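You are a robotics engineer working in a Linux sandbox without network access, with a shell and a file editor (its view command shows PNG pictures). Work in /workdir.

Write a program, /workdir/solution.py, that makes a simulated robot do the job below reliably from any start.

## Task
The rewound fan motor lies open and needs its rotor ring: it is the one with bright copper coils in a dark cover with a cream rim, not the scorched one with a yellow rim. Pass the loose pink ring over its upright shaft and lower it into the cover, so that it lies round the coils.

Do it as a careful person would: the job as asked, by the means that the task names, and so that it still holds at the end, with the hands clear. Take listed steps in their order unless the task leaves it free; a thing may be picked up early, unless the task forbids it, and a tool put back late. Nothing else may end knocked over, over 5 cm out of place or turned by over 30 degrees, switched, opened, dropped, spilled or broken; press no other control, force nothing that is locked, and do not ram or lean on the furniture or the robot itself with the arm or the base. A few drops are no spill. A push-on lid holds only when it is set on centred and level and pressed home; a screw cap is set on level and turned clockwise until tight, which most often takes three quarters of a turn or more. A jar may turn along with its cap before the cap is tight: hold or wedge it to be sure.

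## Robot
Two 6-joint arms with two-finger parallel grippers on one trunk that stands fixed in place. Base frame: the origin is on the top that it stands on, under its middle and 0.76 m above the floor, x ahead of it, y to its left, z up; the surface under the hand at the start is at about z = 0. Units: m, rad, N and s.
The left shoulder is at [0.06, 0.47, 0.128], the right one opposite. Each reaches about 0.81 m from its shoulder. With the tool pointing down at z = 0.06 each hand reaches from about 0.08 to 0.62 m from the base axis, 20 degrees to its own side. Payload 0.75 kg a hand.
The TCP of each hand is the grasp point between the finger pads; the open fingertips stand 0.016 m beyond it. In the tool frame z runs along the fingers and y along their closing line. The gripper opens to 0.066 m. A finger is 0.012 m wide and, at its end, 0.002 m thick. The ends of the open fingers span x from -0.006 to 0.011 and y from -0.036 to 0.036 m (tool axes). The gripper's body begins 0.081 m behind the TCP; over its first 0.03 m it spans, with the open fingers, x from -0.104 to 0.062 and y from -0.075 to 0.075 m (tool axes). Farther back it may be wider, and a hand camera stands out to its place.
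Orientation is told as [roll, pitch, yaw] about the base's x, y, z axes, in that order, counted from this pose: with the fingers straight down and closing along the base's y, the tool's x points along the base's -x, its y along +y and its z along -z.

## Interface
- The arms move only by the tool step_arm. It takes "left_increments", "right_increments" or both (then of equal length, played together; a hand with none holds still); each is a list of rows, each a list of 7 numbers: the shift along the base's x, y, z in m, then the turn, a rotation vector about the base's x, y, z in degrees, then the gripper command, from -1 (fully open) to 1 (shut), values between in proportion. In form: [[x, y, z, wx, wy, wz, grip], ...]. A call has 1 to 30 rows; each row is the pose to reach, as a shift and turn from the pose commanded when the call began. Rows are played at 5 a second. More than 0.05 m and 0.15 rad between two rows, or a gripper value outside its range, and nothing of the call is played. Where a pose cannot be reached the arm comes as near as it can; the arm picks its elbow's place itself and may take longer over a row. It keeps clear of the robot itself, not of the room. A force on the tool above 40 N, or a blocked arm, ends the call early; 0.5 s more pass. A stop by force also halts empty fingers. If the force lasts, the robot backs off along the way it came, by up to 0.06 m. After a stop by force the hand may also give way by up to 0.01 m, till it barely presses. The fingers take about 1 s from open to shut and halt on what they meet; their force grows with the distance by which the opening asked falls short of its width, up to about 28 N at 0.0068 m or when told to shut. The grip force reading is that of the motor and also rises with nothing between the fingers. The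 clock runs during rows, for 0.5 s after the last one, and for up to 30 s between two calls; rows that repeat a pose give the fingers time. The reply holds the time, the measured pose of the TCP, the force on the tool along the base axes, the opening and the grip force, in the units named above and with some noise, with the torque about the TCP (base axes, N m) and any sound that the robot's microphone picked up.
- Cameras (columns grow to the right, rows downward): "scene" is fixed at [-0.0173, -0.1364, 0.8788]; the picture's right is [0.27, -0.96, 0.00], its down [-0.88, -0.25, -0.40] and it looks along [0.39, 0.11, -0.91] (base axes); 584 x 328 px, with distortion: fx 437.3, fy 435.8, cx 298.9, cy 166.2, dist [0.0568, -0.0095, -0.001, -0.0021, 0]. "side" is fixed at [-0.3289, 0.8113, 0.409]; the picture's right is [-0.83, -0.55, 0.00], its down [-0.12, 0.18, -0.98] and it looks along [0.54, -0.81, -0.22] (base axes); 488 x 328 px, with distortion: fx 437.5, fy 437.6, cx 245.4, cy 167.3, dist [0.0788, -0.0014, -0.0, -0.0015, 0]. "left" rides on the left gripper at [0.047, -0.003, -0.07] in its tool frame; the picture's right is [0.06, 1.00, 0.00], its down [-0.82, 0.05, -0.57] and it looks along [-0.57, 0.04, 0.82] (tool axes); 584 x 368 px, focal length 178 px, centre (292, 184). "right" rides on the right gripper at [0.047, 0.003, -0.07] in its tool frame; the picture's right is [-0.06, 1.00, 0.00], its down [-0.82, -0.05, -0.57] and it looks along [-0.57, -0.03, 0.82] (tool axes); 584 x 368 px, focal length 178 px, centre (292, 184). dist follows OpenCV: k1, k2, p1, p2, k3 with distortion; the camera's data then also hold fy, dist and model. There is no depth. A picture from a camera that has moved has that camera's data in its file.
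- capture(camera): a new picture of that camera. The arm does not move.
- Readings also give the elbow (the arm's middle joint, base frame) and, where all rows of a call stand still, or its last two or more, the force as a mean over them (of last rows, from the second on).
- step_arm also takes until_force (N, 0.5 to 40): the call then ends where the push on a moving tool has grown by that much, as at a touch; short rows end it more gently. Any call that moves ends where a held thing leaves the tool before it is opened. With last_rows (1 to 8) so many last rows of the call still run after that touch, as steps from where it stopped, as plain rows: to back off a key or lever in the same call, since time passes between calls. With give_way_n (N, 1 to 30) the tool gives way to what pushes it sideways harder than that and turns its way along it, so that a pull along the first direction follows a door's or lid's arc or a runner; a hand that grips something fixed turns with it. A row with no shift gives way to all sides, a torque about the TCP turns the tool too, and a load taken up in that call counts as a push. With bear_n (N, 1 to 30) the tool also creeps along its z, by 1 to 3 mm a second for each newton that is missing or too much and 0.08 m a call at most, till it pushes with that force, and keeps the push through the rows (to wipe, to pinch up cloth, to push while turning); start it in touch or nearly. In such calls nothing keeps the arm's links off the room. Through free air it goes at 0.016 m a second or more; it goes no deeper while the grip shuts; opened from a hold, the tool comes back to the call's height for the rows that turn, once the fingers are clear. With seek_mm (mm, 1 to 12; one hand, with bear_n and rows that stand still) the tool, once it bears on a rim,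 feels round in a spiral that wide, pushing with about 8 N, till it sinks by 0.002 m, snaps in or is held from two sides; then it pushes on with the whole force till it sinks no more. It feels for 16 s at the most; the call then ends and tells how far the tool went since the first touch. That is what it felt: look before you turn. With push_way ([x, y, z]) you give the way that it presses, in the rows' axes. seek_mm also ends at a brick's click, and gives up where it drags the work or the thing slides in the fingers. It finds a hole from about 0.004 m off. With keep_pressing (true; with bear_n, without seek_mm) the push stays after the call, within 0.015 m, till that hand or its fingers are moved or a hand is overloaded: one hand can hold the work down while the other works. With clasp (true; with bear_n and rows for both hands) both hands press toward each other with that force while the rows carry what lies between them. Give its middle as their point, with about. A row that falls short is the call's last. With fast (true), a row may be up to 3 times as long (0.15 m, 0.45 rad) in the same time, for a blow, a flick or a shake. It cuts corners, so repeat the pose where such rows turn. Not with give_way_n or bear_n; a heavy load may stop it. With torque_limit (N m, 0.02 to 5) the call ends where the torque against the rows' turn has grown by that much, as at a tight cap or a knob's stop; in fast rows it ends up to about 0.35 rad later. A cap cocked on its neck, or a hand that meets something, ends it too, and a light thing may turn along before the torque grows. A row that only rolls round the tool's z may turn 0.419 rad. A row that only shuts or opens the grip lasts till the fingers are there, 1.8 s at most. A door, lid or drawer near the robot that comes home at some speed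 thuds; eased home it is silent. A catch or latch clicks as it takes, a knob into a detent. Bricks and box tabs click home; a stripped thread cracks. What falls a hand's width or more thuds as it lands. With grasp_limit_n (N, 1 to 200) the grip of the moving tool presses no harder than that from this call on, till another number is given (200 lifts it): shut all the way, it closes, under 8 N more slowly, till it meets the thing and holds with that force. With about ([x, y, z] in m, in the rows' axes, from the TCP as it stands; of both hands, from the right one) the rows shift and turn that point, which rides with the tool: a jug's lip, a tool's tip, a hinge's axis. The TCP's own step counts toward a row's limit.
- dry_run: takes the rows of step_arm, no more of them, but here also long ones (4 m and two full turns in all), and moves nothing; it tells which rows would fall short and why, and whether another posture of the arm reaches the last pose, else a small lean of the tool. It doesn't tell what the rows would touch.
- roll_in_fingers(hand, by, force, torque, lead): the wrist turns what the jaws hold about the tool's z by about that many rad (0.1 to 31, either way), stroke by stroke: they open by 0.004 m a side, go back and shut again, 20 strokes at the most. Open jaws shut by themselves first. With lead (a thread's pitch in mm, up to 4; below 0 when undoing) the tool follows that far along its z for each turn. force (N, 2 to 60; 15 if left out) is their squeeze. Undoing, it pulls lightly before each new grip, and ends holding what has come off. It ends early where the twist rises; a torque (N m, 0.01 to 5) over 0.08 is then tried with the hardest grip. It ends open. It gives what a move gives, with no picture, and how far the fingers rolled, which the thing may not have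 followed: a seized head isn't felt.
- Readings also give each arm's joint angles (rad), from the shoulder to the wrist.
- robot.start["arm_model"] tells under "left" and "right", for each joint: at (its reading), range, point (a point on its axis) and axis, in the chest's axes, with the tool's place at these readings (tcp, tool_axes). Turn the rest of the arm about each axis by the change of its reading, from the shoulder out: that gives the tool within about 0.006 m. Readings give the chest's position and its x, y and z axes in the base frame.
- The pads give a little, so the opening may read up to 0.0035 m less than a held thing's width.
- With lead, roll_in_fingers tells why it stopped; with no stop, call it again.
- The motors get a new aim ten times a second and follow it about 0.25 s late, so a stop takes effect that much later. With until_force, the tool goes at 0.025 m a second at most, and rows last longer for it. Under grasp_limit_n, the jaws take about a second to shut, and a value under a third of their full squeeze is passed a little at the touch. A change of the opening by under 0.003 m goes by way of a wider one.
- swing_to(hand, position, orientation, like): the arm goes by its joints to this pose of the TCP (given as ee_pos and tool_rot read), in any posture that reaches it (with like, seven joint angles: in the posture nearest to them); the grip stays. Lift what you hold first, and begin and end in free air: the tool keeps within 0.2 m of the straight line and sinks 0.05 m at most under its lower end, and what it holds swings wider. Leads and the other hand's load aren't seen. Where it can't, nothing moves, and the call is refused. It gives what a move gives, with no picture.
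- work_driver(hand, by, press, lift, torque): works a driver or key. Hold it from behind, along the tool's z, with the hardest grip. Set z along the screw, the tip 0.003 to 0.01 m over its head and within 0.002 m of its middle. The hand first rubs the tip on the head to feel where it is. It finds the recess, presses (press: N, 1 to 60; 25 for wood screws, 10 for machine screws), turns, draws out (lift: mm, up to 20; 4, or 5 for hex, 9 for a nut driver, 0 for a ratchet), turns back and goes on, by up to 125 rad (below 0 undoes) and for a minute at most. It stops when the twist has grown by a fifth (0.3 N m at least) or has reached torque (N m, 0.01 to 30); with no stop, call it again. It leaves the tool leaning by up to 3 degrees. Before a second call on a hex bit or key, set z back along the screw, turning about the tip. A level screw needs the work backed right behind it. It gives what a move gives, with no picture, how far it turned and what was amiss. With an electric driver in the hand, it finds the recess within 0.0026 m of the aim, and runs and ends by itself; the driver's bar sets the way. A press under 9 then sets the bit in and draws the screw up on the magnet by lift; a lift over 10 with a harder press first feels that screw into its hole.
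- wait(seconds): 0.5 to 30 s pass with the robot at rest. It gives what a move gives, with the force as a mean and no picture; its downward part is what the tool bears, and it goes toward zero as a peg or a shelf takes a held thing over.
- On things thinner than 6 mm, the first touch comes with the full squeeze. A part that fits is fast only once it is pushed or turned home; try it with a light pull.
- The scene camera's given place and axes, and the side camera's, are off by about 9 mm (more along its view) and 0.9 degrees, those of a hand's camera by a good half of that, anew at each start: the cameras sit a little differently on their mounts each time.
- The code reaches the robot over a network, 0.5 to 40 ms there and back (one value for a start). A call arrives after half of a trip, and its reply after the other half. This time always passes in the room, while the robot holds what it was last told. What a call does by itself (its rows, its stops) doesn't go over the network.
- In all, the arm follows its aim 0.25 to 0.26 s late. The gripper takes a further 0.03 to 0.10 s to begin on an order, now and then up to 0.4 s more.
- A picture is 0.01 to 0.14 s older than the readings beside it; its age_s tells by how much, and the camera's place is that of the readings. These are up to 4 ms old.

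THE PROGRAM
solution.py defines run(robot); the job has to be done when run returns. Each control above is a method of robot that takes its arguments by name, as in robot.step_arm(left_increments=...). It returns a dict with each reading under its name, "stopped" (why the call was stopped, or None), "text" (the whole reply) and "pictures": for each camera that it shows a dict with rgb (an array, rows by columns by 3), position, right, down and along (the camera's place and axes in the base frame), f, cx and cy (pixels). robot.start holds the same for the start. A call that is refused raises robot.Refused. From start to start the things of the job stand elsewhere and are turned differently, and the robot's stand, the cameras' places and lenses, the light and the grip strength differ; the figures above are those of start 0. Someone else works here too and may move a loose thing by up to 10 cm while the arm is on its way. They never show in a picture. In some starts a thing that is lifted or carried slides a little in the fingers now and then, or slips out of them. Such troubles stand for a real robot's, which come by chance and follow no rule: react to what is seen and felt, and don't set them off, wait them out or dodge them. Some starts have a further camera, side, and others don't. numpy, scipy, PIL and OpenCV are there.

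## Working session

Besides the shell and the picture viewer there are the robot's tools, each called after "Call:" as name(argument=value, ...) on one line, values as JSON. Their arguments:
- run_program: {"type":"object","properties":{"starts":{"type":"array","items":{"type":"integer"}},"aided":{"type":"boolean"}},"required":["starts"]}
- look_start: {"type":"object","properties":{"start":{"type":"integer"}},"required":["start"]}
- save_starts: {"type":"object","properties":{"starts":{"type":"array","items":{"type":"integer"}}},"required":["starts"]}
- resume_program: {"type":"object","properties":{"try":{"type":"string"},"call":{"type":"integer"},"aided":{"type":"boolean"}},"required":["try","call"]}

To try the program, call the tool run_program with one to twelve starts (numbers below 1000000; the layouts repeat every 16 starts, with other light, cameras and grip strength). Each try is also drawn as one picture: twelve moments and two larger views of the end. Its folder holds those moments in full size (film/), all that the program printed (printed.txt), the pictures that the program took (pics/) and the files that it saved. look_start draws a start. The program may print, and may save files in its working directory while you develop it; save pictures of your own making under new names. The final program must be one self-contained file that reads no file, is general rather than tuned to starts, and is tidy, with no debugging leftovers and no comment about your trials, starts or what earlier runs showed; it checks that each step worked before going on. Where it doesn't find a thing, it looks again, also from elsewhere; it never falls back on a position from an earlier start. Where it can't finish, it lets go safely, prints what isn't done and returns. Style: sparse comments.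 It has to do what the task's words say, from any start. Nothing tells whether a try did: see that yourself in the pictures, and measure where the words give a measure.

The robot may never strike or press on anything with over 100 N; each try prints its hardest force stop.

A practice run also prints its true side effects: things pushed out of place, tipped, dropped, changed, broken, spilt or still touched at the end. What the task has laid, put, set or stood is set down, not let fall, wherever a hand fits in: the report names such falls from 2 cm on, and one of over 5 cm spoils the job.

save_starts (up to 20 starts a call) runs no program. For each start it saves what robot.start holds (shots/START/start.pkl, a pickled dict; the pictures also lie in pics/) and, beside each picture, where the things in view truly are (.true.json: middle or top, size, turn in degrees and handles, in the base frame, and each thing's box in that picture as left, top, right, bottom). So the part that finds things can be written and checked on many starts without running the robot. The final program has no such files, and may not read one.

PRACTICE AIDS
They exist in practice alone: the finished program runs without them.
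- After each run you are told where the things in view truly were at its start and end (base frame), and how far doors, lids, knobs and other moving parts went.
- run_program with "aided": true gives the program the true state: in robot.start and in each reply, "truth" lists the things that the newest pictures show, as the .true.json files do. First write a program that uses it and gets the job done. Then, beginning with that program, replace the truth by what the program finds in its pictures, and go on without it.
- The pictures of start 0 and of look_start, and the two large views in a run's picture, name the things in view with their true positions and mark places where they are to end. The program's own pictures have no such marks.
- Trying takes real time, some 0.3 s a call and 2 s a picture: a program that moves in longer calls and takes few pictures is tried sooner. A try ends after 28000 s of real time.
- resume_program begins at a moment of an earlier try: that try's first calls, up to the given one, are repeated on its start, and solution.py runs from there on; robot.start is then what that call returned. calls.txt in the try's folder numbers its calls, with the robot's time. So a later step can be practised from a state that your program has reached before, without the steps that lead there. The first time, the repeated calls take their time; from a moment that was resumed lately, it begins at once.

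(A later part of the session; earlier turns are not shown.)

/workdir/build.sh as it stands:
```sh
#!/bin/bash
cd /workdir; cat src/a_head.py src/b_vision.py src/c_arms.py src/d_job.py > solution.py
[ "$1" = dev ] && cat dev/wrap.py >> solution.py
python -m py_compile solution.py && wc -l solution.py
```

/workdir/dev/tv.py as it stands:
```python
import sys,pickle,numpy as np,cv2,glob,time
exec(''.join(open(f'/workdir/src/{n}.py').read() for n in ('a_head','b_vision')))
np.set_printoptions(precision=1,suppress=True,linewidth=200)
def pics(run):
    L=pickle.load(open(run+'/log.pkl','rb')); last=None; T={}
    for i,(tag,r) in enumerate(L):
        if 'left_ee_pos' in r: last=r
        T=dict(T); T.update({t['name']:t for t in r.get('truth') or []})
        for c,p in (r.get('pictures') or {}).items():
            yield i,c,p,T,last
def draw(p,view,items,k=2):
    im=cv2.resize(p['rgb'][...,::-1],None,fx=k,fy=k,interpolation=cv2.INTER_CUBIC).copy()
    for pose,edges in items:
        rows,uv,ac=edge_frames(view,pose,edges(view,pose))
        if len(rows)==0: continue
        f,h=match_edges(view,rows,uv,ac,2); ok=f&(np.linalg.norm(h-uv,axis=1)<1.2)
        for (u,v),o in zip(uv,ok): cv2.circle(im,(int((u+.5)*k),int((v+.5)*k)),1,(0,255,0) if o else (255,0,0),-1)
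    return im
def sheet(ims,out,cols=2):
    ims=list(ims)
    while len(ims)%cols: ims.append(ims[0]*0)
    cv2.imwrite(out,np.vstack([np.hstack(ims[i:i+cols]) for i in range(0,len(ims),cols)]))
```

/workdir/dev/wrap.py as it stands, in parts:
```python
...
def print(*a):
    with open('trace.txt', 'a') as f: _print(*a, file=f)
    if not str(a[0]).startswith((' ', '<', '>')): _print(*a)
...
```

```bash
cd /workdir; for s in 2 3 7; do echo "=== $s"; sed -n '/TEST/,$p' runs/022_start$s/trace.txt | cut -c1-140 | head -32; done
```

```text
=== 2
> TEST drop ['left', 'right']
< thread None az105/90 []
< attempt the ring was not brought over the shaft az105/90 []
> attempt #48 t62
> survey #48 t62
  #58 r T[-127 -166   0 t0] [-126.8 -163.3 4.3 l-0.9,-1.5] r0.79/153 m0.89/219 z229 o0.1 F[5 8 7]
< survey True az105/90 []
> grasp #58 t74
  #62 l T[-127 -166   0 t0] [-125.8 -162.9 -2.1 l-1.2,0.4] r0.67/259 m0.00/0 z108 o44.6 F[-1 -2  6]
  #63 r T[-127 -166   0 t0] [-132.4 -163.8 -5.6 l-0.4,2.2] r0.79/320 m0.00/0 z106 o44.4 F[-2  0  6]
  #65 l T[-127 -166   0 t0] [-128.6 -163.1 -4.1 l-2.0,0.7] r0.64/339 m0.00/0 z64 o44.6 F[ 0 -3  5]
  #66 r T[-127 -166   0 t0] [-133.5 -162.4 -6.2 l0.2,1.9] r0.77/437 m0.28/7 z63 o44.4 F[2 2 8]
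  #69 l T[-127 -166   0 t0] [-131.0 -163.8 -3.9 l-2.1,0.6] r0.64/315 m0.00/0 z25 o44.6 F[ 1 -1  5]
  #70 r T[-127 -166   0 t0] [-134.5 -160.0 -6.4 l0.5,1.4] r0.66/331 m0.00/0 z24 o44.4 F[1 2 7]
< grasp True az105/90 ['left', 'right']
> thread #71 t93
  #72 l T[-129 -165   0 t0] [-132.4 -163.2 -3.6 l-2.2,0.7] r0.54/257 m0.00/0 z20 o12.8 F[ 0 -2  7]
  #73 r T[-129 -165   0 t0] [-135.9 -159.2 -6.4 l0.5,1.5] r0.71/350 m0.00/0 z22 o12.4 F[ 3 -4  9]
  #75 l T[-128 -159  77 t4] [-130.7 -157.3 72.5 l-1.1,5.3] r0.56/212 m0.00/0 z92 o10.5 F[-3 -3 -9]
  #76 r T[-128 -159  78 t4] [-133.1 -154.7 70.3 l0.9,6.1] r0.72/360 m0.30/11 z103 o13.4 F[  2   3 -13]
  #78 l T[ -73 -106 181 t2] [-79.5 -105.0 178.1 l-1.9,1.8] r0.51/219 m0.93/88 z199 o10.8 F[ -2   2 -11]
  #79 r T[ -73 -106 181 t1] [-71.3 -103.9 173.9 l0.2,0.2] r0.67/334 m0.91/102 z204 o12.8 F[ -3 -15  -9]
  #81 l T[   4   -4 181 t3] [3.7 -4.3 181.2 l0.9,-3.5] r0.53/265 m0.91/191 z205 o12.7 F[  9 -15  -2]
  #82 r T[   4   -3 181 t3] [3.2 -2.1 181.4 l0.8,-2.6] r0.69/312 m0.85/180 z198 o11.7 F[ -5 -17  -4]
< thread [3.5 -3.2 181.3 l0.8,-3.1] az90/90 ['left', 'right']
> lower #82 t111
  #84 l T[  -1    5 114 t2] [0.0 6.2 114.3 l0.8,-2.1] r0.49/246 m0.89/192 z136 o12.7 F[  5 -11  -1]
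  #85 r T[  -1    5 113 t2] [-1.2 5.7 113.4 l-0.2,-1.4] r0.67/320 m0.87/206 z132 o11.7 F[5 2 5]
  #87 l T[   0    2  81 t3] [0.4 3.4 81.1 l-0.3,-2.9] r0.53/268 m0.85/181 z106 o13.5 F[0 0 1]
  #88 r T[  -1    2  80 t3] [-0.5 3.2 80.7 l-0.9,-2.9] r0.65/301 m0.80/187 z98 o11.6 F[4 3 6]
  #90 l T[  -1   -2  62 t2] [-0.4 -0.9 61.3 l0.2,-1.6] r0.54/269 m0.83/164 z84 o13.4 F[-1  0  4]
  #91 r T[  -1   -2  61 t2] [-1.2 -0.7 61.2 l-0.5,-1.7] r0.65/311 m0.80/163 z80 o11.7 F[3 2 4]
=== 3
> TEST drop ['left', 'right']
< thread None az95/85 []
< attempt the ring was not brought over the shaft az95/85 []
> attempt #46 t64
> survey #46 t64
  #53 r T[ -97 -115  20 t15] [-87.8 -114.7 22.2 l-0.4,-1.9] r0.53/130 m0.54/131 m0.76/214 m0.84/200 z231 o0.1 F[-12 -22 -11]
< survey True az95/85 []
> tow #53 t74
  #57 r T[ -97 -115  20 t15] [-89.1 -114.1 19.6 l-3.5,-10.1] r0.67/195 m0.82/94 z131 o0.1 F[ 1  5 -2]
  #60 r T[ -97 -115  20 t15] [-88.4 -113.1 19.5 l-9.7,-11.6] r0.61/297 m0.86/66 z74 o0.1 F[-2 -6  2]
< tow True az95/85 []
> grasp #68 t94
  #74 l T[-143 -183   0 t0] [-129.1 -184.1 -8.8 l-2.1,-1.4] r0.79/306 m0.00/0 z103 o43.9 F[ 1 -7  4]
  #75 r T[-143 -183   0 t0] [-132.9 -187.1 1.8 l-1.0,-0.4] r0.76/358 m0.00/0 z105 o44.4 F[-4 -9  0]
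  #78 l T[-143 -183   0 t0] [-131.8 -185.1 -8.6 l-2.1,-1.7] r0.76/404 m0.00/0 z62 o43.9 F[ 2 -4  4]
  #79 r T[-143 -183   0 t0] [-134.0 -188.0 0.9 l-0.9,-0.4] r0.73/394 m0.00/0 z62 o44.4 F[1 2 7]
  #83 l T[-143 -183   0 t0] [-133.8 -187.3 -8.5 l-1.9,-1.5] r0.66/331 m0.00/0 z21 o43.9 F[ 1 -6  4]
  #84 r T[-143 -183   0 t0] [-134.6 -188.4 -0.1 l-0.9,-0.8] r0.60/243 m0.00/0 z22 o44.2 F[-2 -3  9]
< grasp True az105/85 ['left', 'right']
> thread #85 t115
  #86 l T[-145 -183   0 t0] [-135.9 -188.0 -8.8 l-2.0,-1.4] r0.61/310 m0.00/0 z21 o13.1 F[-1 -2  0]
  #87 r T[-145 -183   0 t0] [-136.8 -188.8 0.3 l-1.0,-0.7] r0.60/249 m0.19/4 z22 o13.7 F[-3  2  2]
  #89 l T[-137 -166  75 t3] [-127.8 -169.8 66.2 l0.6,-0.8] r0.57/289 m0.00/0 z94 o12.0 F[ -2 -12 -12]
  #90 r T[-137 -166  76 t3] [-129.2 -170.2 76.0 l1.6,0.4] r0.69/272 m0.00/0 z98 o13.4 F[  0  14 -12]
  #92 l T[ -80 -100 182 t4] [-90.5 -94.5 178.3 l0.3,2.5] r0.62/311 m0.95/74 z198 o11.1 F[-1 -6 -9]
  #93 r T[ -80 -100 183 t4] [-75.4 -102.3 178.6 l1.9,2.3] r0.60/255 m0.86/132 z209 o14.1 F[ -8 -12 -12]
  #95 l T[  -7  -20 180 t2] [-8.5 -20.9 178.4 l-0.8,-2.1] r0.63/344 m0.89/176 z202 o12.9 F[ -9   1 -12]
  #96 r T[  -7  -20 180 t2] [-5.2 -19.4 181.1 l-0.5,-1.3] r0.68/239 m0.82/136 z201 o12.0 F[-14 -22 -12]
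< thread [-6.9 -20.1 179.7 l-0.7,-1.7] az85/85 ['left', 'right']
> lower #96 t132
  #98 l T[   1    0 114 t3] [1.9 0.0 113.9 l-1.3,-2.5] r0.61/330 m0.91/210 z138 o13.4 F[-1 -7  3]
  #99 r T[   1    0 113 t3] [1.1 1.7 114.3 l-1.5,-1.8] r0.58/203 m0.83/199 z134 o11.9 F[3 7 5]
=== 7
> TEST drop ['left', 'right']
< lower None az90/90 []
> inspect #53 t78
  #59 l T[   2    0  27 t6] [4.2 1.8 27.3 l-5.5,0.1] r0.19/20 r0.36/160 r0.34/152 m0.90/57 m0.46/119 m0.47/47 m0.29/37 z143 o0.3 F[ 2 -2  6]
  #60 r T[   2    0  27 t6] [3.1 -1.0 29.2 l-3.9,0.8] r0.03/4 r0.38/156 r0.28/106 m0.81/75 z146 o0.0 F[-5 -5  1]
< inspect [3.1 -1.0 29.2 l-3.9,0.8] az90/90 []
< attempt the ring is over the shaft but not seen down in the cover az90/90 []
> attempt #60 t83
> survey #60 t83
  #69 r T[   2    0  27 t6] [2.2 -2.3 30.4 l1.4,-1.4] r0.40/112 m0.88/117 z230 o0.0 F[-13 -19 -10]
< survey True az90/90 []
> inspect #69 t104
  #73 l T[   2    0  27 t6] [-17.8 -15.2 35.1 l-5.9,1.9] r0.35/156 r0.35/155 r0.36/160 m0.87/54 m0.47/119 m0.43/44 m0.18/23 z143 o0.3 F[ 1 -
  #74 r T[   2    0  27 t6] [3.2 -1.0 30.1 l-4.8,1.0] r0.40/164 r0.41/164 r0.29/109 m0.82/78 z144 o0.0 F[10 16  2]
< inspect [3.2 -1.0 30.1 l-4.8,1.0] az90/90 []
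> grasp #74 t110
  #77 l T[   2    0  27 t6] [3.9 2.0 32.8 l-5.5,-1.9] r0.39/188 m0.80/67 z134 o44.2 F[-5  6 -6]
  #78 r T[   2    0  27 t6] [2.9 -1.3 30.5 l-4.9,1.6] r0.38/158 m0.85/77 z137 o44.4 F[ 6  7 -1]
  #81 l T[   2    0  27 t6] [4.1 3.1 31.2 l-5.8,-1.2] r0.39/214 m0.80/52 z104 o44.2 F[ 3 -3  6]
  #82 r T[   2    0  27 t6] [1.3 -3.1 30.0 l-4.9,2.3] r0.32/172 m0.78/58 z96 o44.4 F[-5 -5  1]
  #86 l T[   1    0  27 t6] [4.4 4.5 30.5 l-6.3,-0.9] r0.45/217 m0.66/23 z62 o44.1 F[ 7 -8 12]
  #87 r T[   1    0  27 t6] [0.5 -2.8 28.9 l-5.9,1.2] r0.35/178 m0.55/29 z61 o44.5 F[-1 -4 18]
< grasp False az90/90 ['right']
< attempt the ring could not be grasped az90/90 []
> attempt #91 t141
> survey #91 t141
  #100 r T[   0   -2  20 t0] [-0.7 -3.6 28.0 l0.1,1.2] r0.48/132 m0.86/137 z230 o19.8 F[-12 -19 -11]
< survey True az90/90 []
> inspect #100 t152
  #104 l T[   0   -2  20 t0] [1.1 0.7 25.2 l0.4,-2.7] r0.36/156 r0.35/149 r0.35/150 m0.89/54 m0.65/163 m0.88/107 z143 o0.1 F[ 2 -2  6]
  #105 r T[   0   -2  20 t0] [1.4 -2.3 24.1 l2.2,0.9] r0.45/159 r0.46/164 r0.45/158 m0.87/105 z142 o19.8 F[ 5  8 -2]
< inspect [1.2 -0.8 24.7 l1.3,-0.9] az90/90 []
```

```bash
cd /workdir; ./build.sh dev; python dev/scen.py 2:off:7:0:45 3:off:0:16:58 9:off:-28:10:62 12:l:2:norejoin >> solution.py; python -m py_compile solution.py
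```

```text
905 solution.py
```

Call:
run_program(starts=[2,3,9,12], aided=true)

```text
start 2: the program ran to its end; ended at 178 s after 119 calls; force stops 0; side effects: old fan rotor ring was let fall 2 cm into its place; picture: runs/023_start2/film.png
truly, at the start (base frame, m): old fan rotor ring middle [0.296, -0.187, 0.012], turned 80.0 degrees; rewound fan bottom cover middle [0.29, 0.02, 0.018], turned 90.0 degrees; rewound fan stator middle [0.29, 0.02, 0.077], turned 90.0 degrees; slot insulating paper middle [0.45, -0.212, 0.0]; leather wallet middle [0.478, -0.312, 0.014], turned 76.0 degrees; hexagonal pot middle [0.443, 0.165, 0.02], turned 96.0 degrees; thin screwdriver middle [0.421, 0.076, 0.006], turned -143.0 degrees; plastic tub middle [0.3, -0.41, 0.043], turned 90.0 degrees; combination pliers handle middle [0.37, 0.257, 0.007], turned to 0.0 degrees (shut 0.0, open 32.0); finned motor housing middle [0.542, -0.085, 0.067], turned 90.0 degrees; combination pliers middle [0.351, 0.264, 0.007], turned -144.0 degrees; grey fan top cover middle [0.258, 0.322, 0.073], turned 130.0 degrees; grey fan stator middle [0.258, 0.322, 0.093], turned 130.0 degrees; short screwdriver middle [0.424, 0.252, 0.01], turned -128.0 degrees; grey fan bottom cover middle [0.258, 0.322, 0.034], turned 130.0 degrees; old fan top cover middle [0.603, 0.168, 0.057], turned 90.0 degrees
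truly, at the end (base frame, m): old fan rotor ring middle [0.291, 0.02, 0.032], turned 56.0 degrees; rewound fan bottom cover middle [0.291, 0.02, 0.018], turned 91.0 degrees; grey fan top cover middle [0.258, 0.322, 0.073], turned 130.0 degrees; grey fan stator middle [0.258, 0.322, 0.093], turned 130.0 degrees; grey fan bottom cover middle [0.258, 0.322, 0.034], turned 130.0 degrees; plastic tub middle [0.3, -0.41, 0.043], turned 90.0 degrees; notebook middle [0.29, 0.359, 0.008], turned 50.0 degrees; combination pliers middle [0.351, 0.264, 0.007], turned -144.0 degrees; combination pliers handle middle [0.37, 0.257, 0.007], turned to 0.0 degrees (shut 0.0, open 32.0); steel scale pan middle [0.36, 0.496, 0.056], turned 90.0 degrees; pin punch middle [0.41, 0.35, 0.004], turned -137.0 degrees; wire scale middle [0.294, 0.525, 0.017], turned 70.0 degrees; short screwdriver middle [0.424, 0.252, 0.01], turned -128.0 degrees; old capacitor middle [0.428, 0.44, 0.01], turned 62.0 degrees; tare key middle [0.204, 0.558, 0.021], slid to -0.0 (shut 0.0, open 0.002); leather wallet middle [0.478, -0.312, 0.014], turned 76.0 degrees
truly, parts that move: combination pliers handle turns from 0 (shut) to 32 (open) degrees: 0 at the start, 0 to 0 on the way, 0 at the end; tare key slides from 0 (shut) to 2 (open) mm: -0 at the start, -0 to -0 on the way, -0 at the end
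Done: the ring lies in the cover, round the coils.

start 3: the program ran to its end; ended at 193 s after 122 calls; force stops 0; side effects: none; picture: runs/023_start3/film.png
truly, at the start (base frame, m): old fan rotor ring middle [0.225, -0.119, 0.012], turned 81.0 degrees; rewound fan bottom cover middle [0.34, 0.12, 0.018], turned 90.0 degrees; rewound fan stator middle [0.34, 0.12, 0.077], turned 90.0 degrees; slot insulating paper middle [0.5, -0.112, 0.0]; finned motor housing middle [0.592, 0.015, 0.067], turned 90.0 degrees; plastic tub middle [0.35, -0.31, 0.043], turned 90.0 degrees; leather wallet middle [0.528, -0.212, 0.014], turned 76.0 degrees; grey fan top cover middle [0.308, 0.422, 0.073], turned 130.0 degrees; thin screwdriver middle [0.471, 0.176, 0.006], turned -143.0 degrees; hexagonal pot middle [0.493, 0.265, 0.02], turned 96.0 degrees; grey fan stator middle [0.308, 0.422, 0.093], turned 130.0 degrees; combination pliers handle middle [0.419, 0.358, 0.007], turned to 0.0 degrees (shut 0.0, open 32.0); grey fan bottom cover middle [0.308, 0.422, 0.034], turned 130.0 degrees; combination pliers middle [0.401, 0.364, 0.007], turned -144.0 degrees; short screwdriver middle [0.474, 0.352, 0.01], turned -128.0 degrees; notebook middle [0.34, 0.459, 0.008], turned 50.0 degrees
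truly, at the end (base frame, m): old fan rotor ring middle [0.338, 0.122, 0.032], turned 60.0 degrees; rewound fan bottom cover middle [0.339, 0.122, 0.018], turned 90.0 degrees; grey fan top cover middle [0.308, 0.422, 0.073], turned 130.0 degrees; plastic tub middle [0.35, -0.31, 0.043], turned 90.0 degrees; grey fan bottom cover middle [0.308, 0.422, 0.034], turned 130.0 degrees; notebook middle [0.34, 0.459, 0.008], turned 50.0 degrees; combination pliers middle [0.401, 0.364, 0.007], turned -144.0 degrees; rewound fan stator middle [0.339, 0.122, 0.078], turned 90.0 degrees; combination pliers handle middle [0.419, 0.358, 0.007], turned to 0.0 degrees (shut 0.0, open 32.0); hexagonal pot middle [0.493, 0.265, 0.02], turned 96.0 degrees; short screwdriver middle [0.474, 0.352, 0.01], turned -128.0 degrees; pin punch middle [0.46, 0.45, 0.004], turned -137.0 degrees; thin screwdriver middle [0.471, 0.176, 0.006], turned -143.0 degrees; parts tray middle [0.43, -0.55, 0.013], turned 90.0 degrees; steel scale pan middle [0.41, 0.596, 0.056], turned 90.0 degrees; leather wallet middle [0.528, -0.212, 0.014], turned 76.0 degrees
truly, parts that move: combination pliers handle turns from 0 (shut) to 32 (open) degrees: 0 at the start, 0 to 0 on the way, 0 at the end
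Done: the ring lies in the cover, round the coils.

start 9: the program ran to its end; ended at 226 s after 146 calls; force stops 0; side effects: none; picture: runs/023_start9/film.png
truly, at the start (base frame, m): old fan rotor ring middle [0.306, -0.132, 0.012], turned -89.0 degrees; rewound fan bottom cover middle [0.29, 0.07, 0.018], turned 90.0 degrees; rewound fan stator middle [0.29, 0.07, 0.077], turned 90.0 degrees; thin screwdriver middle [0.421, 0.126, 0.006], turned -143.0 degrees; hexagonal pot middle [0.443, 0.215, 0.02], turned 96.0 degrees; slot insulating paper middle [0.45, -0.162, 0.0]; plastic tub middle [0.3, -0.36, 0.043], turned 90.0 degrees; combination pliers handle middle [0.37, 0.307, 0.007], turned to 0.0 degrees (shut 0.0, open 32.0); leather wallet middle [0.478, -0.262, 0.014], turned 76.0 degrees; combination pliers middle [0.351, 0.314, 0.007], turned -144.0 degrees; finned motor housing middle [0.542, -0.035, 0.067], turned 90.0 degrees; grey fan top cover middle [0.258, 0.372, 0.073], turned 130.0 degrees; grey fan stator middle [0.258, 0.372, 0.093], turned 130.0 degrees; short screwdriver middle [0.424, 0.302, 0.01], turned -128.0 degrees; grey fan bottom cover middle [0.258, 0.372, 0.034], turned 130.0 degrees; old fan top cover middle [0.603, 0.218, 0.057], turned 90.0 degrees
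truly, at the end (base frame, m): old fan rotor ring middle [0.291, 0.069, 0.039], turned -126.0 degrees; rewound fan bottom cover middle [0.29, 0.07, 0.018], turned 90.0 degrees; grey fan top cover middle [0.258, 0.372, 0.073], turned 130.0 degrees; grey fan stator middle [0.258, 0.372, 0.093], turned 130.0 degrees; grey fan bottom cover middle [0.258, 0.372, 0.034], turned 130.0 degrees; plastic tub middle [0.3, -0.36, 0.043], turned 90.0 degrees; notebook middle [0.29, 0.409, 0.008], turned 50.0 degrees; combination pliers middle [0.351, 0.314, 0.007], turned -144.0 degrees; combination pliers handle middle [0.37, 0.307, 0.007], turned to 0.0 degrees (shut 0.0, open 32.0); short screwdriver middle [0.424, 0.302, 0.01], turned -128.0 degrees; pin punch middle [0.41, 0.4, 0.004], turned -137.0 degrees; hexagonal pot middle [0.443, 0.215, 0.02], turned 96.0 degrees; steel scale pan middle [0.36, 0.546, 0.056], turned 90.0 degrees; rewound fan stator middle [0.29, 0.07, 0.078], turned 90.0 degrees; leather wallet middle [0.478, -0.262, 0.014], turned 76.0 degrees; wire scale middle [0.294, 0.575, 0.017], turned 70.0 degrees
truly, parts that move: combination pliers handle turns from 0 (shut) to 32 (open) degrees: 0 at the start, 0 to 0 on the way, 0 at the end
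Done: the ring lies in the cover, round the coils.

start 12: the program ran to its end; ended at 441 s after 297 calls; force stops 5, the hardest at 49 N; side effects: none; picture: runs/023_start12/film.png
truly, at the start (base frame, m): old fan rotor ring middle [0.262, -0.187, 0.012], turned -100.0 degrees; rewound fan bottom cover middle [0.29, 0.02, 0.018], turned 90.0 degrees; rewound fan stator middle [0.29, 0.02, 0.077], turned 90.0 degrees; leather wallet middle [0.478, -0.312, 0.014], turned 76.0 degrees; slot insulating paper middle [0.45, -0.212, 0.0]; thin screwdriver middle [0.421, 0.076, 0.006], turned -143.0 degrees; hexagonal pot middle [0.443, 0.165, 0.02], turned 96.0 degrees; finned motor housing middle [0.542, -0.085, 0.067], turned 90.0 degrees; plastic tub middle [0.3, -0.41, 0.043], turned 90.0 degrees; combination pliers handle middle [0.37, 0.257, 0.007], turned to 0.0 degrees (shut 0.0, open 32.0); combination pliers middle [0.351, 0.264, 0.007], turned -144.0 degrees; grey fan top cover middle [0.258, 0.322, 0.073], turned 130.0 degrees; short screwdriver middle [0.424, 0.252, 0.01], turned -128.0 degrees; grey fan stator middle [0.258, 0.322, 0.093], turned 130.0 degrees; grey fan bottom cover middle [0.258, 0.322, 0.034], turned 130.0 degrees; old fan top cover middle [0.603, 0.168, 0.057], turned 90.0 degrees
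truly, at the end (base frame, m): old fan rotor ring middle [0.292, 0.024, 0.039], turned -122.0 degrees; rewound fan bottom cover middle [0.291, 0.023, 0.018], turned 90.0 degrees; grey fan top cover middle [0.258, 0.322, 0.073], turned 130.0 degrees; grey fan stator middle [0.258, 0.322, 0.093], turned 130.0 degrees; grey fan bottom cover middle [0.258, 0.322, 0.034], turned 130.0 degrees; plastic tub middle [0.3, -0.41, 0.043], turned 90.0 degrees; notebook middle [0.29, 0.359, 0.008], turned 50.0 degrees; combination pliers middle [0.351, 0.264, 0.007], turned -144.0 degrees; combination pliers handle middle [0.37, 0.257, 0.007], turned to 0.0 degrees (shut 0.0, open 32.0); steel scale pan middle [0.36, 0.496, 0.056], turned 90.0 degrees; pin punch middle [0.41, 0.35, 0.004], turned -137.0 degrees; wire scale middle [0.294, 0.525, 0.017], turned 70.0 degrees; short screwdriver middle [0.424, 0.252, 0.01], turned -128.0 degrees; tare key middle [0.204, 0.558, 0.021], slid to -0.0 (shut 0.0, open 0.002); leather wallet middle [0.478, -0.312, 0.014], turned 76.0 degrees; slot insulating paper middle [0.45, -0.212, 0.0]
truly, parts that move: combination pliers handle turns from 0 (shut) to 32 (open) degrees: 0 at the start, 0 to 0 on the way, 0 at the end; tare key slides from 0 (shut) to 2 (open) mm: -0 at the start, -0 to -0 on the way, -0 at the end
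Not done: the ring could not be grasped.
```

```bash
cd /workdir; for s in 9; do echo "=== $s"; sed -n '/TEST/,$p' runs/023_start$s/trace.txt | cut -c1-135 | tail -42; done; echo ==== 12; sed -n '/TEST/,$p' runs/023_start12/trace.txt | cut -c1-135 | head -60
```

```text
=== 9
  #86 l T[ -36   11  45 t10] [-31.7 15.1 51.1 l-8.7,-0.8] r0.57/282 m0.87/87 z144 o43.8 F[ 7 -9 -1]
  #87 r T[ -36   11  45 t10] [-33.5 9.6 47.6 l-9.5,3.8] r0.66/289 m0.78/101 z150 o43.8 F[ 5 10 -3]
  #90 l T[ -36   11  45 t10] [-32.3 15.7 50.1 l-9.3,0.4] r0.57/304 m0.90/80 z118 o43.8 F[ 0  0 -3]
  #91 r T[ -36   11  45 t10] [-33.9 10.3 46.4 l-10.1,3.7] r0.70/376 m0.80/111 z107 o43.8 F[-1 -3  3]
  #95 l T[ -36   11  45 t10] [-32.9 14.2 47.5 l-10.0,2.0] r0.56/303 m0.74/89 z73 o43.8 F[ 3 -2  5]
  #96 r T[ -36   11  45 t10] [-33.7 10.6 45.2 l-9.8,3.0] r0.63/325 m0.83/120 z62 o43.8 F[0 1 2]
< grasp True az85/90 ['left', 'right']
> thread #97 t150
  #98 l T[ -39   13  44 t11] [-34.8 16.5 46.9 l-9.9,2.7] r0.56/293 m0.71/92 z72 o10.3 F[ 1 -4  2]
  #99 r T[ -39   13  44 t11] [-36.2 11.7 45.2 l-10.7,3.9] r0.63/352 m0.78/107 z62 o15.1 F[0 5 4]
< thread [-35.5 14.1 46.1 l-10.3,3.3] az85/90 ['left', 'right']
> lower #99 t150
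  #101 l T[ -42   11  63 t2] [-42.0 12.4 60.9 l1.5,-1.2] r0.59/299 m0.88/127 z99 o10.7 F[-8  0 -4]
  #102 r T[ -42   11  63 t3] [-42.3 12.0 63.0 l1.1,-1.4] r0.66/372 m0.91/124 z74 o12.6 F[-12  -7  -6]
  #104 l T[  -2   -1  59 t2] [-1.3 -1.5 59.0 l1.0,-1.1] r0.52/266 m0.87/154 z96 o10.7 F[-8  2 -2]
  #105 r T[  -1   -1  59 t1] [-0.8 -0.9 59.9 l0.7,-0.8] r0.59/336 m0.80/135 z71 o12.4 F[-14 -11  -7]
  #107 l T[   3   -1  55 t1] [3.8 -0.2 56.3 l0.4,-1.6] r0.54/268 m0.85/125 z91 o10.6 F[ 6 -9  6]
  #108 r T[   3   -1  55 t1] [3.1 -1.0 56.1 l0.5,-0.2] r0.60/341 m0.81/128 z68 o12.4 F[-7 -3 -3]
  #110 l T[   1    1  52 t1] [2.7 1.7 53.1 l0.2,-0.3] r0.56/276 m0.84/71 z86 o10.3 F[ 10 -13   5]
  #111 r T[   1    1  51 t1] [1.2 0.6 52.6 l-0.1,1.2] r0.65/362 m0.74/101 z67 o13.4 F[ 1  8 -2]
  #113 l T[  -1    1  49 t1] [0.6 2.0 50.4 l0.2,-1.7] r0.52/262 m0.80/51 z84 o10.3 F[  8 -12   3]
  #114 r T[  -2    1  48 t1] [-1.7 1.2 48.1 l0.1,-0.9] r0.59/331 m0.72/67 z62 o12.7 F[ 4 16 -1]
  #116 l T[  -1    0  47 t1] [1.2 1.2 49.2 l0.2,-2.3] r0.53/264 m0.78/40 z84 o10.3 F[ 6 -9  5]
  #117 r T[  -1    0  47 t1] [-0.8 0.4 47.4 l-0.1,-0.9] r0.59/328 m0.69/58 z60 o12.4 F[ 2 11 -4]
  #119 l T[   0   -1  38 t2] [1.7 -1.3 38.4 l0.2,0.9] r0.51/249 m0.67/31 z70 o10.2 F[ 4 -6 10]
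  #120 r T[   0   -2  37 t2] [-0.1 -0.5 42.8 l-0.4,-0.5] r0.25/140 m0.70/32 z54 o13.8 F[0 8 6]
< lower None az85/90 ['left', 'right']
> inspect #123 t188
  #126 l T[   1   -1  27 t6] [2.1 0.7 30.5 l0.4,2.6] r0.35/142 r0.46/188 r0.45/184 m0.96/64 z144 o20.2 F[ 10 -10   2]
  #127 r T[   1   -1  27 t6] [1.1 -2.6 30.5 l-3.0,5.6] r0.37/102 r0.66/172 r0.64/165 m0.88/137 z144 o19.9 F[10 20  2]
< inspect [1.6 -0.9 30.5 l-1.3,4.1] az85/90 []
< attempt the ring is over the shaft but not seen down in the cover az85/90 []
> attempt #127 t190
> survey #127 t190
  #136 r T[   1   -1  27 t6] [0.2 -1.5 25.7 l-2.6,2.4] r0.49/136 m0.93/137 z230 o19.9 F[-11 -23 -12]
< survey True az85/90 []
> inspect #136 t208
  #140 l T[   1   -1  27 t6] [4.6 -4.0 29.3 l3.3,-0.2] r0.35/143 r0.37/153 r0.39/159 m0.89/102 z140 o20.2 F[ 5 -5  6]
  #141 r T[   1   -1  27 t6] [1.9 -1.4 27.0 l-3.3,3.8] r0.51/189 r0.51/185 r0.51/190 m0.90/98 z144 o19.9 F[10 19  3]
< inspect [3.3 -2.7 28.2 l-0.0,1.8] az85/90 []
< attempt None az85/90 []
Done: the ring lies in the cover, round the coils.
==== 12
> TEST drop ['left']
  #49 r T[ -74  -99 175 t0] [-72.8 -98.1 170.5 l0.5,-1.2] r0.74/383 m0.82/130 z204 o11.4 F[-5 -8 -8]
  #56 r T[ -74  -98 175 t0] [-72.7 -97.4 170.1 l0.7,-1.5] r0.75/386 m0.84/133 z204 o11.4 F[-2 -3 -6]
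  #58 r T[  -4    1 169 t2] [-4.5 -0.1 169.8 l-0.6,2.1] r0.68/354 m0.87/191 z201 o11.4 F[ -9 -18 -13]
< thread [-4.5 -0.1 169.8 l-0.6,2.1] az90/90 ['right']
> lower #58 t79
  #60 r T[  -1    1 108 t0] [-1.5 2.0 108.7 l-0.2,-0.0] r0.68/352 m0.84/208 z137 o11.4 F[1 4 2]
  #62 r T[   0    0  74 t0] [-0.2 0.3 74.5 l-0.0,-0.3] r0.65/334 m0.76/173 z102 o11.4 F[1 3 1]
  #64 r T[   0   -1  58 t0] [-0.2 -0.3 59.5 l-0.3,0.2] r0.63/328 m0.81/140 z86 o11.4 F[1 3 1]
  #66 r T[  -1   -1  51 t1] [-1.6 -0.1 52.0 l0.2,0.1] r0.65/338 m0.79/76 z80 o11.4 F[1 4 2]
  #68 r T[   1    0  50 t1] [0.3 0.3 50.9 l0.3,-0.3] r0.62/318 m0.79/97 z79 o11.4 F[0 2 0]
  #70 r T[   2    0  35 t5] [3.2 -1.7 34.3 l-4.1,-0.2] r0.37/187 m0.68/30 z58 o11.0 F[1 1 5]
< lower None az90/90 ['right']
> inspect #73 t103
  #77 l T[   1    0  27 t6] [3.4 5.0 36.3 l-5.7,-5.2] r0.00/0 r0.36/144 r0.41/174 m0.86/87 z143 o44.3 F[ 1 -3  7]
  #78 r T[   1    0  27 t6] [1.4 -0.3 30.1 l-6.9,-1.1] r0.53/163 r0.34/110 r0.47/157 m0.82/77 z144 o19.5 F[10 14  2]
< inspect [2.4 2.3 33.2 l-6.3,-3.1] az90/90 []
< attempt the ring is over the shaft but not seen down in the cover az90/90 []
> attempt #78 t107
> survey #78 t107
  #89 l T[   1    0  27 t6] [-6.3 16.5 52.3 l-9.2,1.1] r0.46/128 m0.68/74 z230 o44.3 F[-12  22 -12]
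< survey True az90/90 []
> inspect #89 t131
  #93 l T[   1    0  27 t6] [3.9 4.0 36.1 l-5.5,-5.9] r0.40/169 r0.42/134 r0.47/159 m0.87/89 z143 o44.3 F[  7 -10  -1]
  #94 r T[   1    0  27 t6] [2.2 -0.6 28.9 l-5.3,-0.9] r0.45/187 r0.49/201 r0.51/209 m0.87/72 z142 o19.5 F[1 4 6]
< inspect [3.0 1.7 32.5 l-5.4,-3.4] az90/90 []
> grasp #94 t136
  #97 l T[   1    0  27 t6] [3.6 4.3 36.0 l-5.6,-5.4] r0.42/169 m0.83/83 z151 o44.3 F[  8 -13   3]
  #98 r T[   1    0  27 t6] [2.6 -0.5 29.8 l-4.5,-0.6] r0.44/178 m0.76/64 z128 o43.7 F[-5 -7  0]
  #101 l T[   1    0  27 t6] [3.8 6.5 32.9 l-5.2,-4.8] r0.40/223 m0.74/58 z102 o44.3 F[-5  7  2]
  #102 r T[   1    0  27 t6] [3.0 -0.2 27.7 l-6.2,-1.1] r0.44/237 m0.74/43 z83 o43.7 F[1 1 4]
   #105 stop: stopped in row 3 (right hand): the force on the tool passed its limit at 42 N (the reading
  #106 l T[   1    0  27 t6] [3.1 5.2 30.5 l-5.6,-3.0] r0.44/228 m0.65/26 z61 o44.3 F[-1  2 -1]
  #107 r T[   1    0  27 t6] [3.3 1.0 26.4 l-6.3,-1.6] r0.36/186 m0.74/31 z61 o43.7 F[4 7 2]
< grasp False az90/90 []
< attempt the ring could not be grasped az90/90 []
> attempt #109 t163
> survey #109 t163
  #118 r T[   1    0  27 t6] [19.4 -10.7 48.9 l-0.4,3.2] r0.35/102 m0.60/84 z229 o43.7 F[-12 -23 -12]
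< survey True az90/90 []
> inspect #118 t175
  #122 l T[   1    0  27 t6] [3.7 8.0 39.8 l-4.3,-5.9] r0.43/180 r0.42/170 r0.45/187 m0.88/91 z142 o44.3 F[ 3 -3  5]
  #123 r T[   1    0  27 t6] [1.7 -1.0 30.8 l-6.2,-0.1] r0.34/104 r0.54/153 r0.36/112 m0.84/84 z144 o43.7 F[ 9 16  3]
< inspect [2.7 3.5 35.3 l-5.3,-3.0] az90/90 []
> grasp #123 t181
  #126 l T[   1    0  27 t6] [3.4 4.6 36.4 l-6.0,-5.7] r0.41/163 m0.87/88 z153 o44.3 F[-8 11 -4]
  #127 r T[   1    0  27 t6] [1.5 0.2 27.9 l-6.2,-2.5] r0.47/175 m0.80/68 z135 o43.7 F[0 4 5]
  #130 l T[   1    0  27 t6] [3.2 3.2 33.0 l-5.8,-4.1] r0.33/177 m0.81/65 z106 o44.3 F[ 0 -1  4]
  #131 r T[   1    0  27 t6] [3.1 -0.0 26.9 l-6.3,-1.4] r0.45/240 m0.71/37 z74 o43.7 F[-5 -9 -1]
   #134 stop: stopped in row 3 (right hand): the force on the tool passed its limit at 47 N (the reading
  #135 l T[   1    0  27 t6] [3.1 4.0 30.9 l-5.9,-2.7] r0.44/226 m0.58/22 z59 o44.3 F[-1  2 -1]
  #136 r T[   1    0  27 t6] [3.4 0.9 26.4 l-6.3,-1.8] r0.38/198 m0.77/33 z61 o43.8 F[2 3 5]
< grasp False az90/90 []
< attempt the ring could not be grasped az90/90 []
> attempt #138 t206
> survey #138 t206
  #147 r T[   1    0  27 t6] [19.4 -11.7 48.8 l-0.1,2.8] r0.33/97 m0.57/82 z229 o43.8 F[-13 -22 -12]
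< survey True az90/90 []
> inspect #147 t218
  #151 l T[   1    0  27 t6] [3.6 7.6 39.1 l-5.0,-5.9] r0.45/183 r0.42/168 r0.44/180 m0.91/96 z142 o44.3 F[ 1 -2  6]
```

```bash
cd /workdir; cat dev/ov2.py; python - <<'EOF'
import pickle,numpy as np,cv2
def pic(run,i):
    L=pickle.load(open(f'runs/{run}/log.pkl','rb')); p=list(L[i][1]['pictures'].values())[0]; return np.asarray(p['rgb'])[:260,92:492]
ims=[pic('023_start9',140),pic('023_start9',141),pic('021_start4',93),pic('021_start4',94)]
m=np.vstack([np.hstack(ims[:2]),np.hstack(ims[2:])]); m=cv2.resize(m,None,fx=1.7,fy=1.7,interpolation=cv2.INTER_CUBIC)
cv2.imwrite('dev/m.png',m[...,::-1])
EOF
```

```text
exec(open('/workdir/dev/tv.py').read())
run=sys.argv[1]; idx=list(map(int,sys.argv[2:])); L=pickle.load(open(run+'/log.pkl','rb')); ims=[]
for i,c,p,T,last in pics(run):
    if i in idx:
        f=L[i][1].get('fit'); v=View(p,last.get(c+'_opening'))
        ims.append(cv2.resize(draw(p,v,[(f[0],ring_edges),(f[1],partial(motor_edges,ring=f[0]))] if f else [])[:520],None,fx=.7,fy=.7,interpolation=cv2.INTER_AREA))
sheet(ims,'/workdir/dev/m.png',2)
```

View /workdir/dev/m.png

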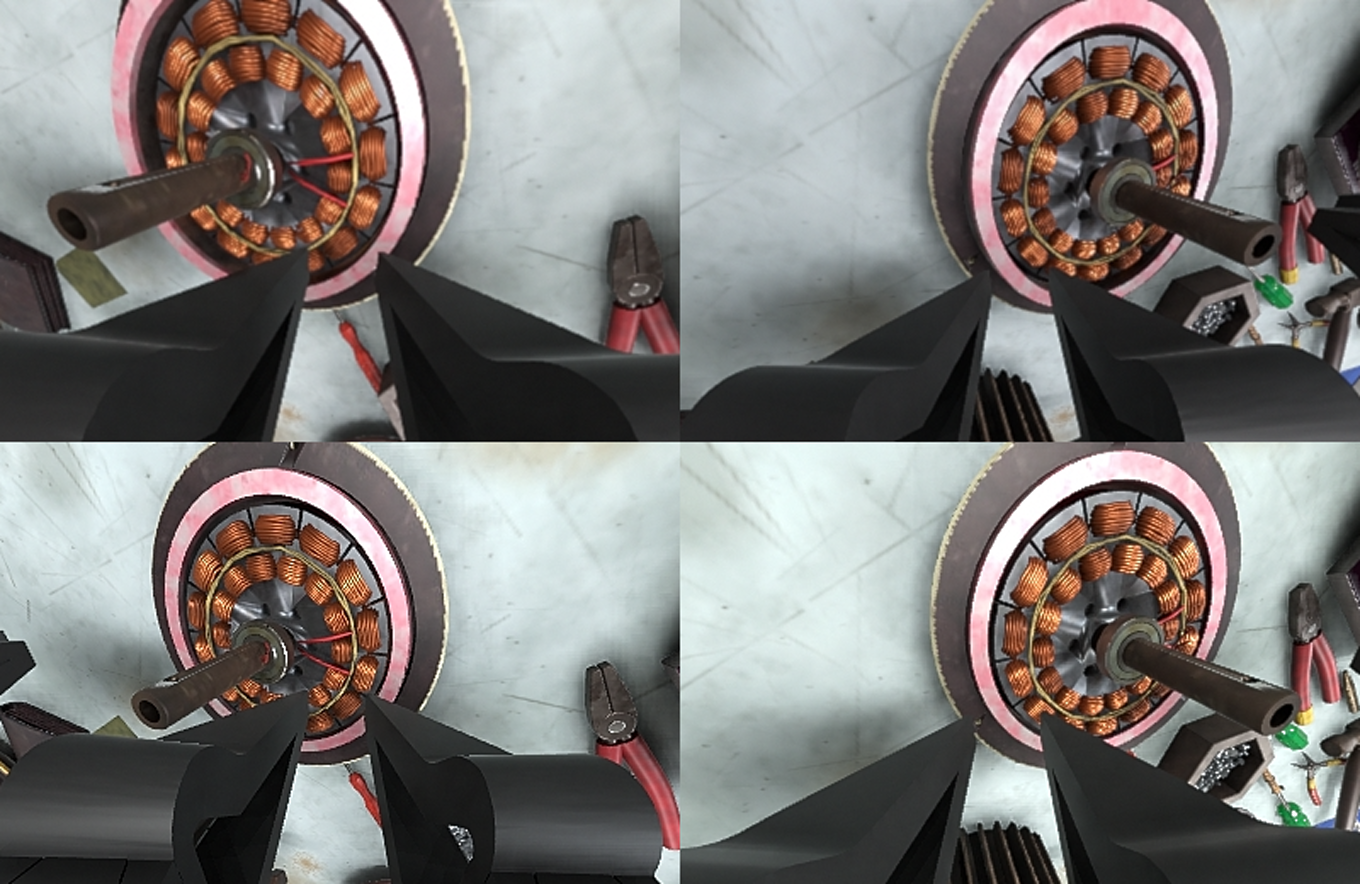

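```bash
cd /workdir; cat dev/tv.py | head -40; cat > dev/ins_data.py <<'EOF'
import pickle,glob,re,numpy as np
D=[]
for run in sorted(glob.glob('/workdir/runs/02*')+glob.glob('/workdir/runs/01[89]*')):
    try: L=pickle.load(open(run+'/log.pkl','rb')); tr=open(run+'/trace.txt').read().split('\n')
    except Exception: continue
    ins=False; idx=[]
    for l in tr:
        if l.startswith('> inspect'): ins=True; idx.append([])
        elif l.startswith('< inspect'): ins=False
        elif ins and l.startswith('  #'): idx[-1].append(int(l.split()[0][1:]))
    T={}; last={}; st={}
    want={i for g in idx for i in g}
    for i,(tag,rep) in enumerate(L):
        for t in rep.get('truth') or []: T[t['name']]=t
        last.update({k:v for k,v in rep.items() if 'opening' in k})
        if i in want:
            (c,p),=rep['pictures'].items()
            st[i]=dict(run=run.split('/')[-1],i=i,c=c,p=p,op=last[c+'_opening'],ring=T['old fan rotor ring'],motor=T['rewound fan bottom cover'],fit=rep['fit'])
    D+=[[st[i] for i in g] for g in idx if g]
pickle.dump(D,open('/workdir/dev/ins.pkl','wb')); print(len(D), sum(d[0]['ring']['tilt']>2 for d in D))
EOF
python dev/ins_data.py
```

```text
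import sys,pickle,numpy as np,cv2,glob,time
exec(''.join(open(f'/workdir/src/{n}.py').read() for n in ('a_head','b_vision')))
np.set_printoptions(precision=1,suppress=True,linewidth=200)
def pics(run):
    L=pickle.load(open(run+'/log.pkl','rb')); last=None; T={}
    for i,(tag,r) in enumerate(L):
        if 'left_ee_pos' in r: last=r
        T=dict(T); T.update({t['name']:t for t in r.get('truth') or []})
        for c,p in (r.get('pictures') or {}).items():
            yield i,c,p,T,last
def draw(p,view,items,k=2):
    im=cv2.resize(p['rgb'][...,::-1],None,fx=k,fy=k,interpolation=cv2.INTER_CUBIC).copy()
    for pose,edges in items:
        rows,uv,ac=edge_frames(view,pose,edges(view,pose))
        if len(rows)==0: continue
        f,h=match_edges(view,rows,uv,ac,2); ok=f&(np.linalg.norm(h-uv,axis=1)<1.2)
        for (u,v),o in zip(uv,ok): cv2.circle(im,(int((u+.5)*k),int((v+.5)*k)),1,(0,255,0) if o else (255,0,0),-1)
    return im
def sheet(ims,out,cols=2):
    ims=list(ims)
    while len(ims)%cols: ims.append(ims[0]*0)
    cv2.imwrite(out,np.vstack([np.hstack(ims[i:i+cols]) for i in range(0,len(ims),cols)]))
36 18
```

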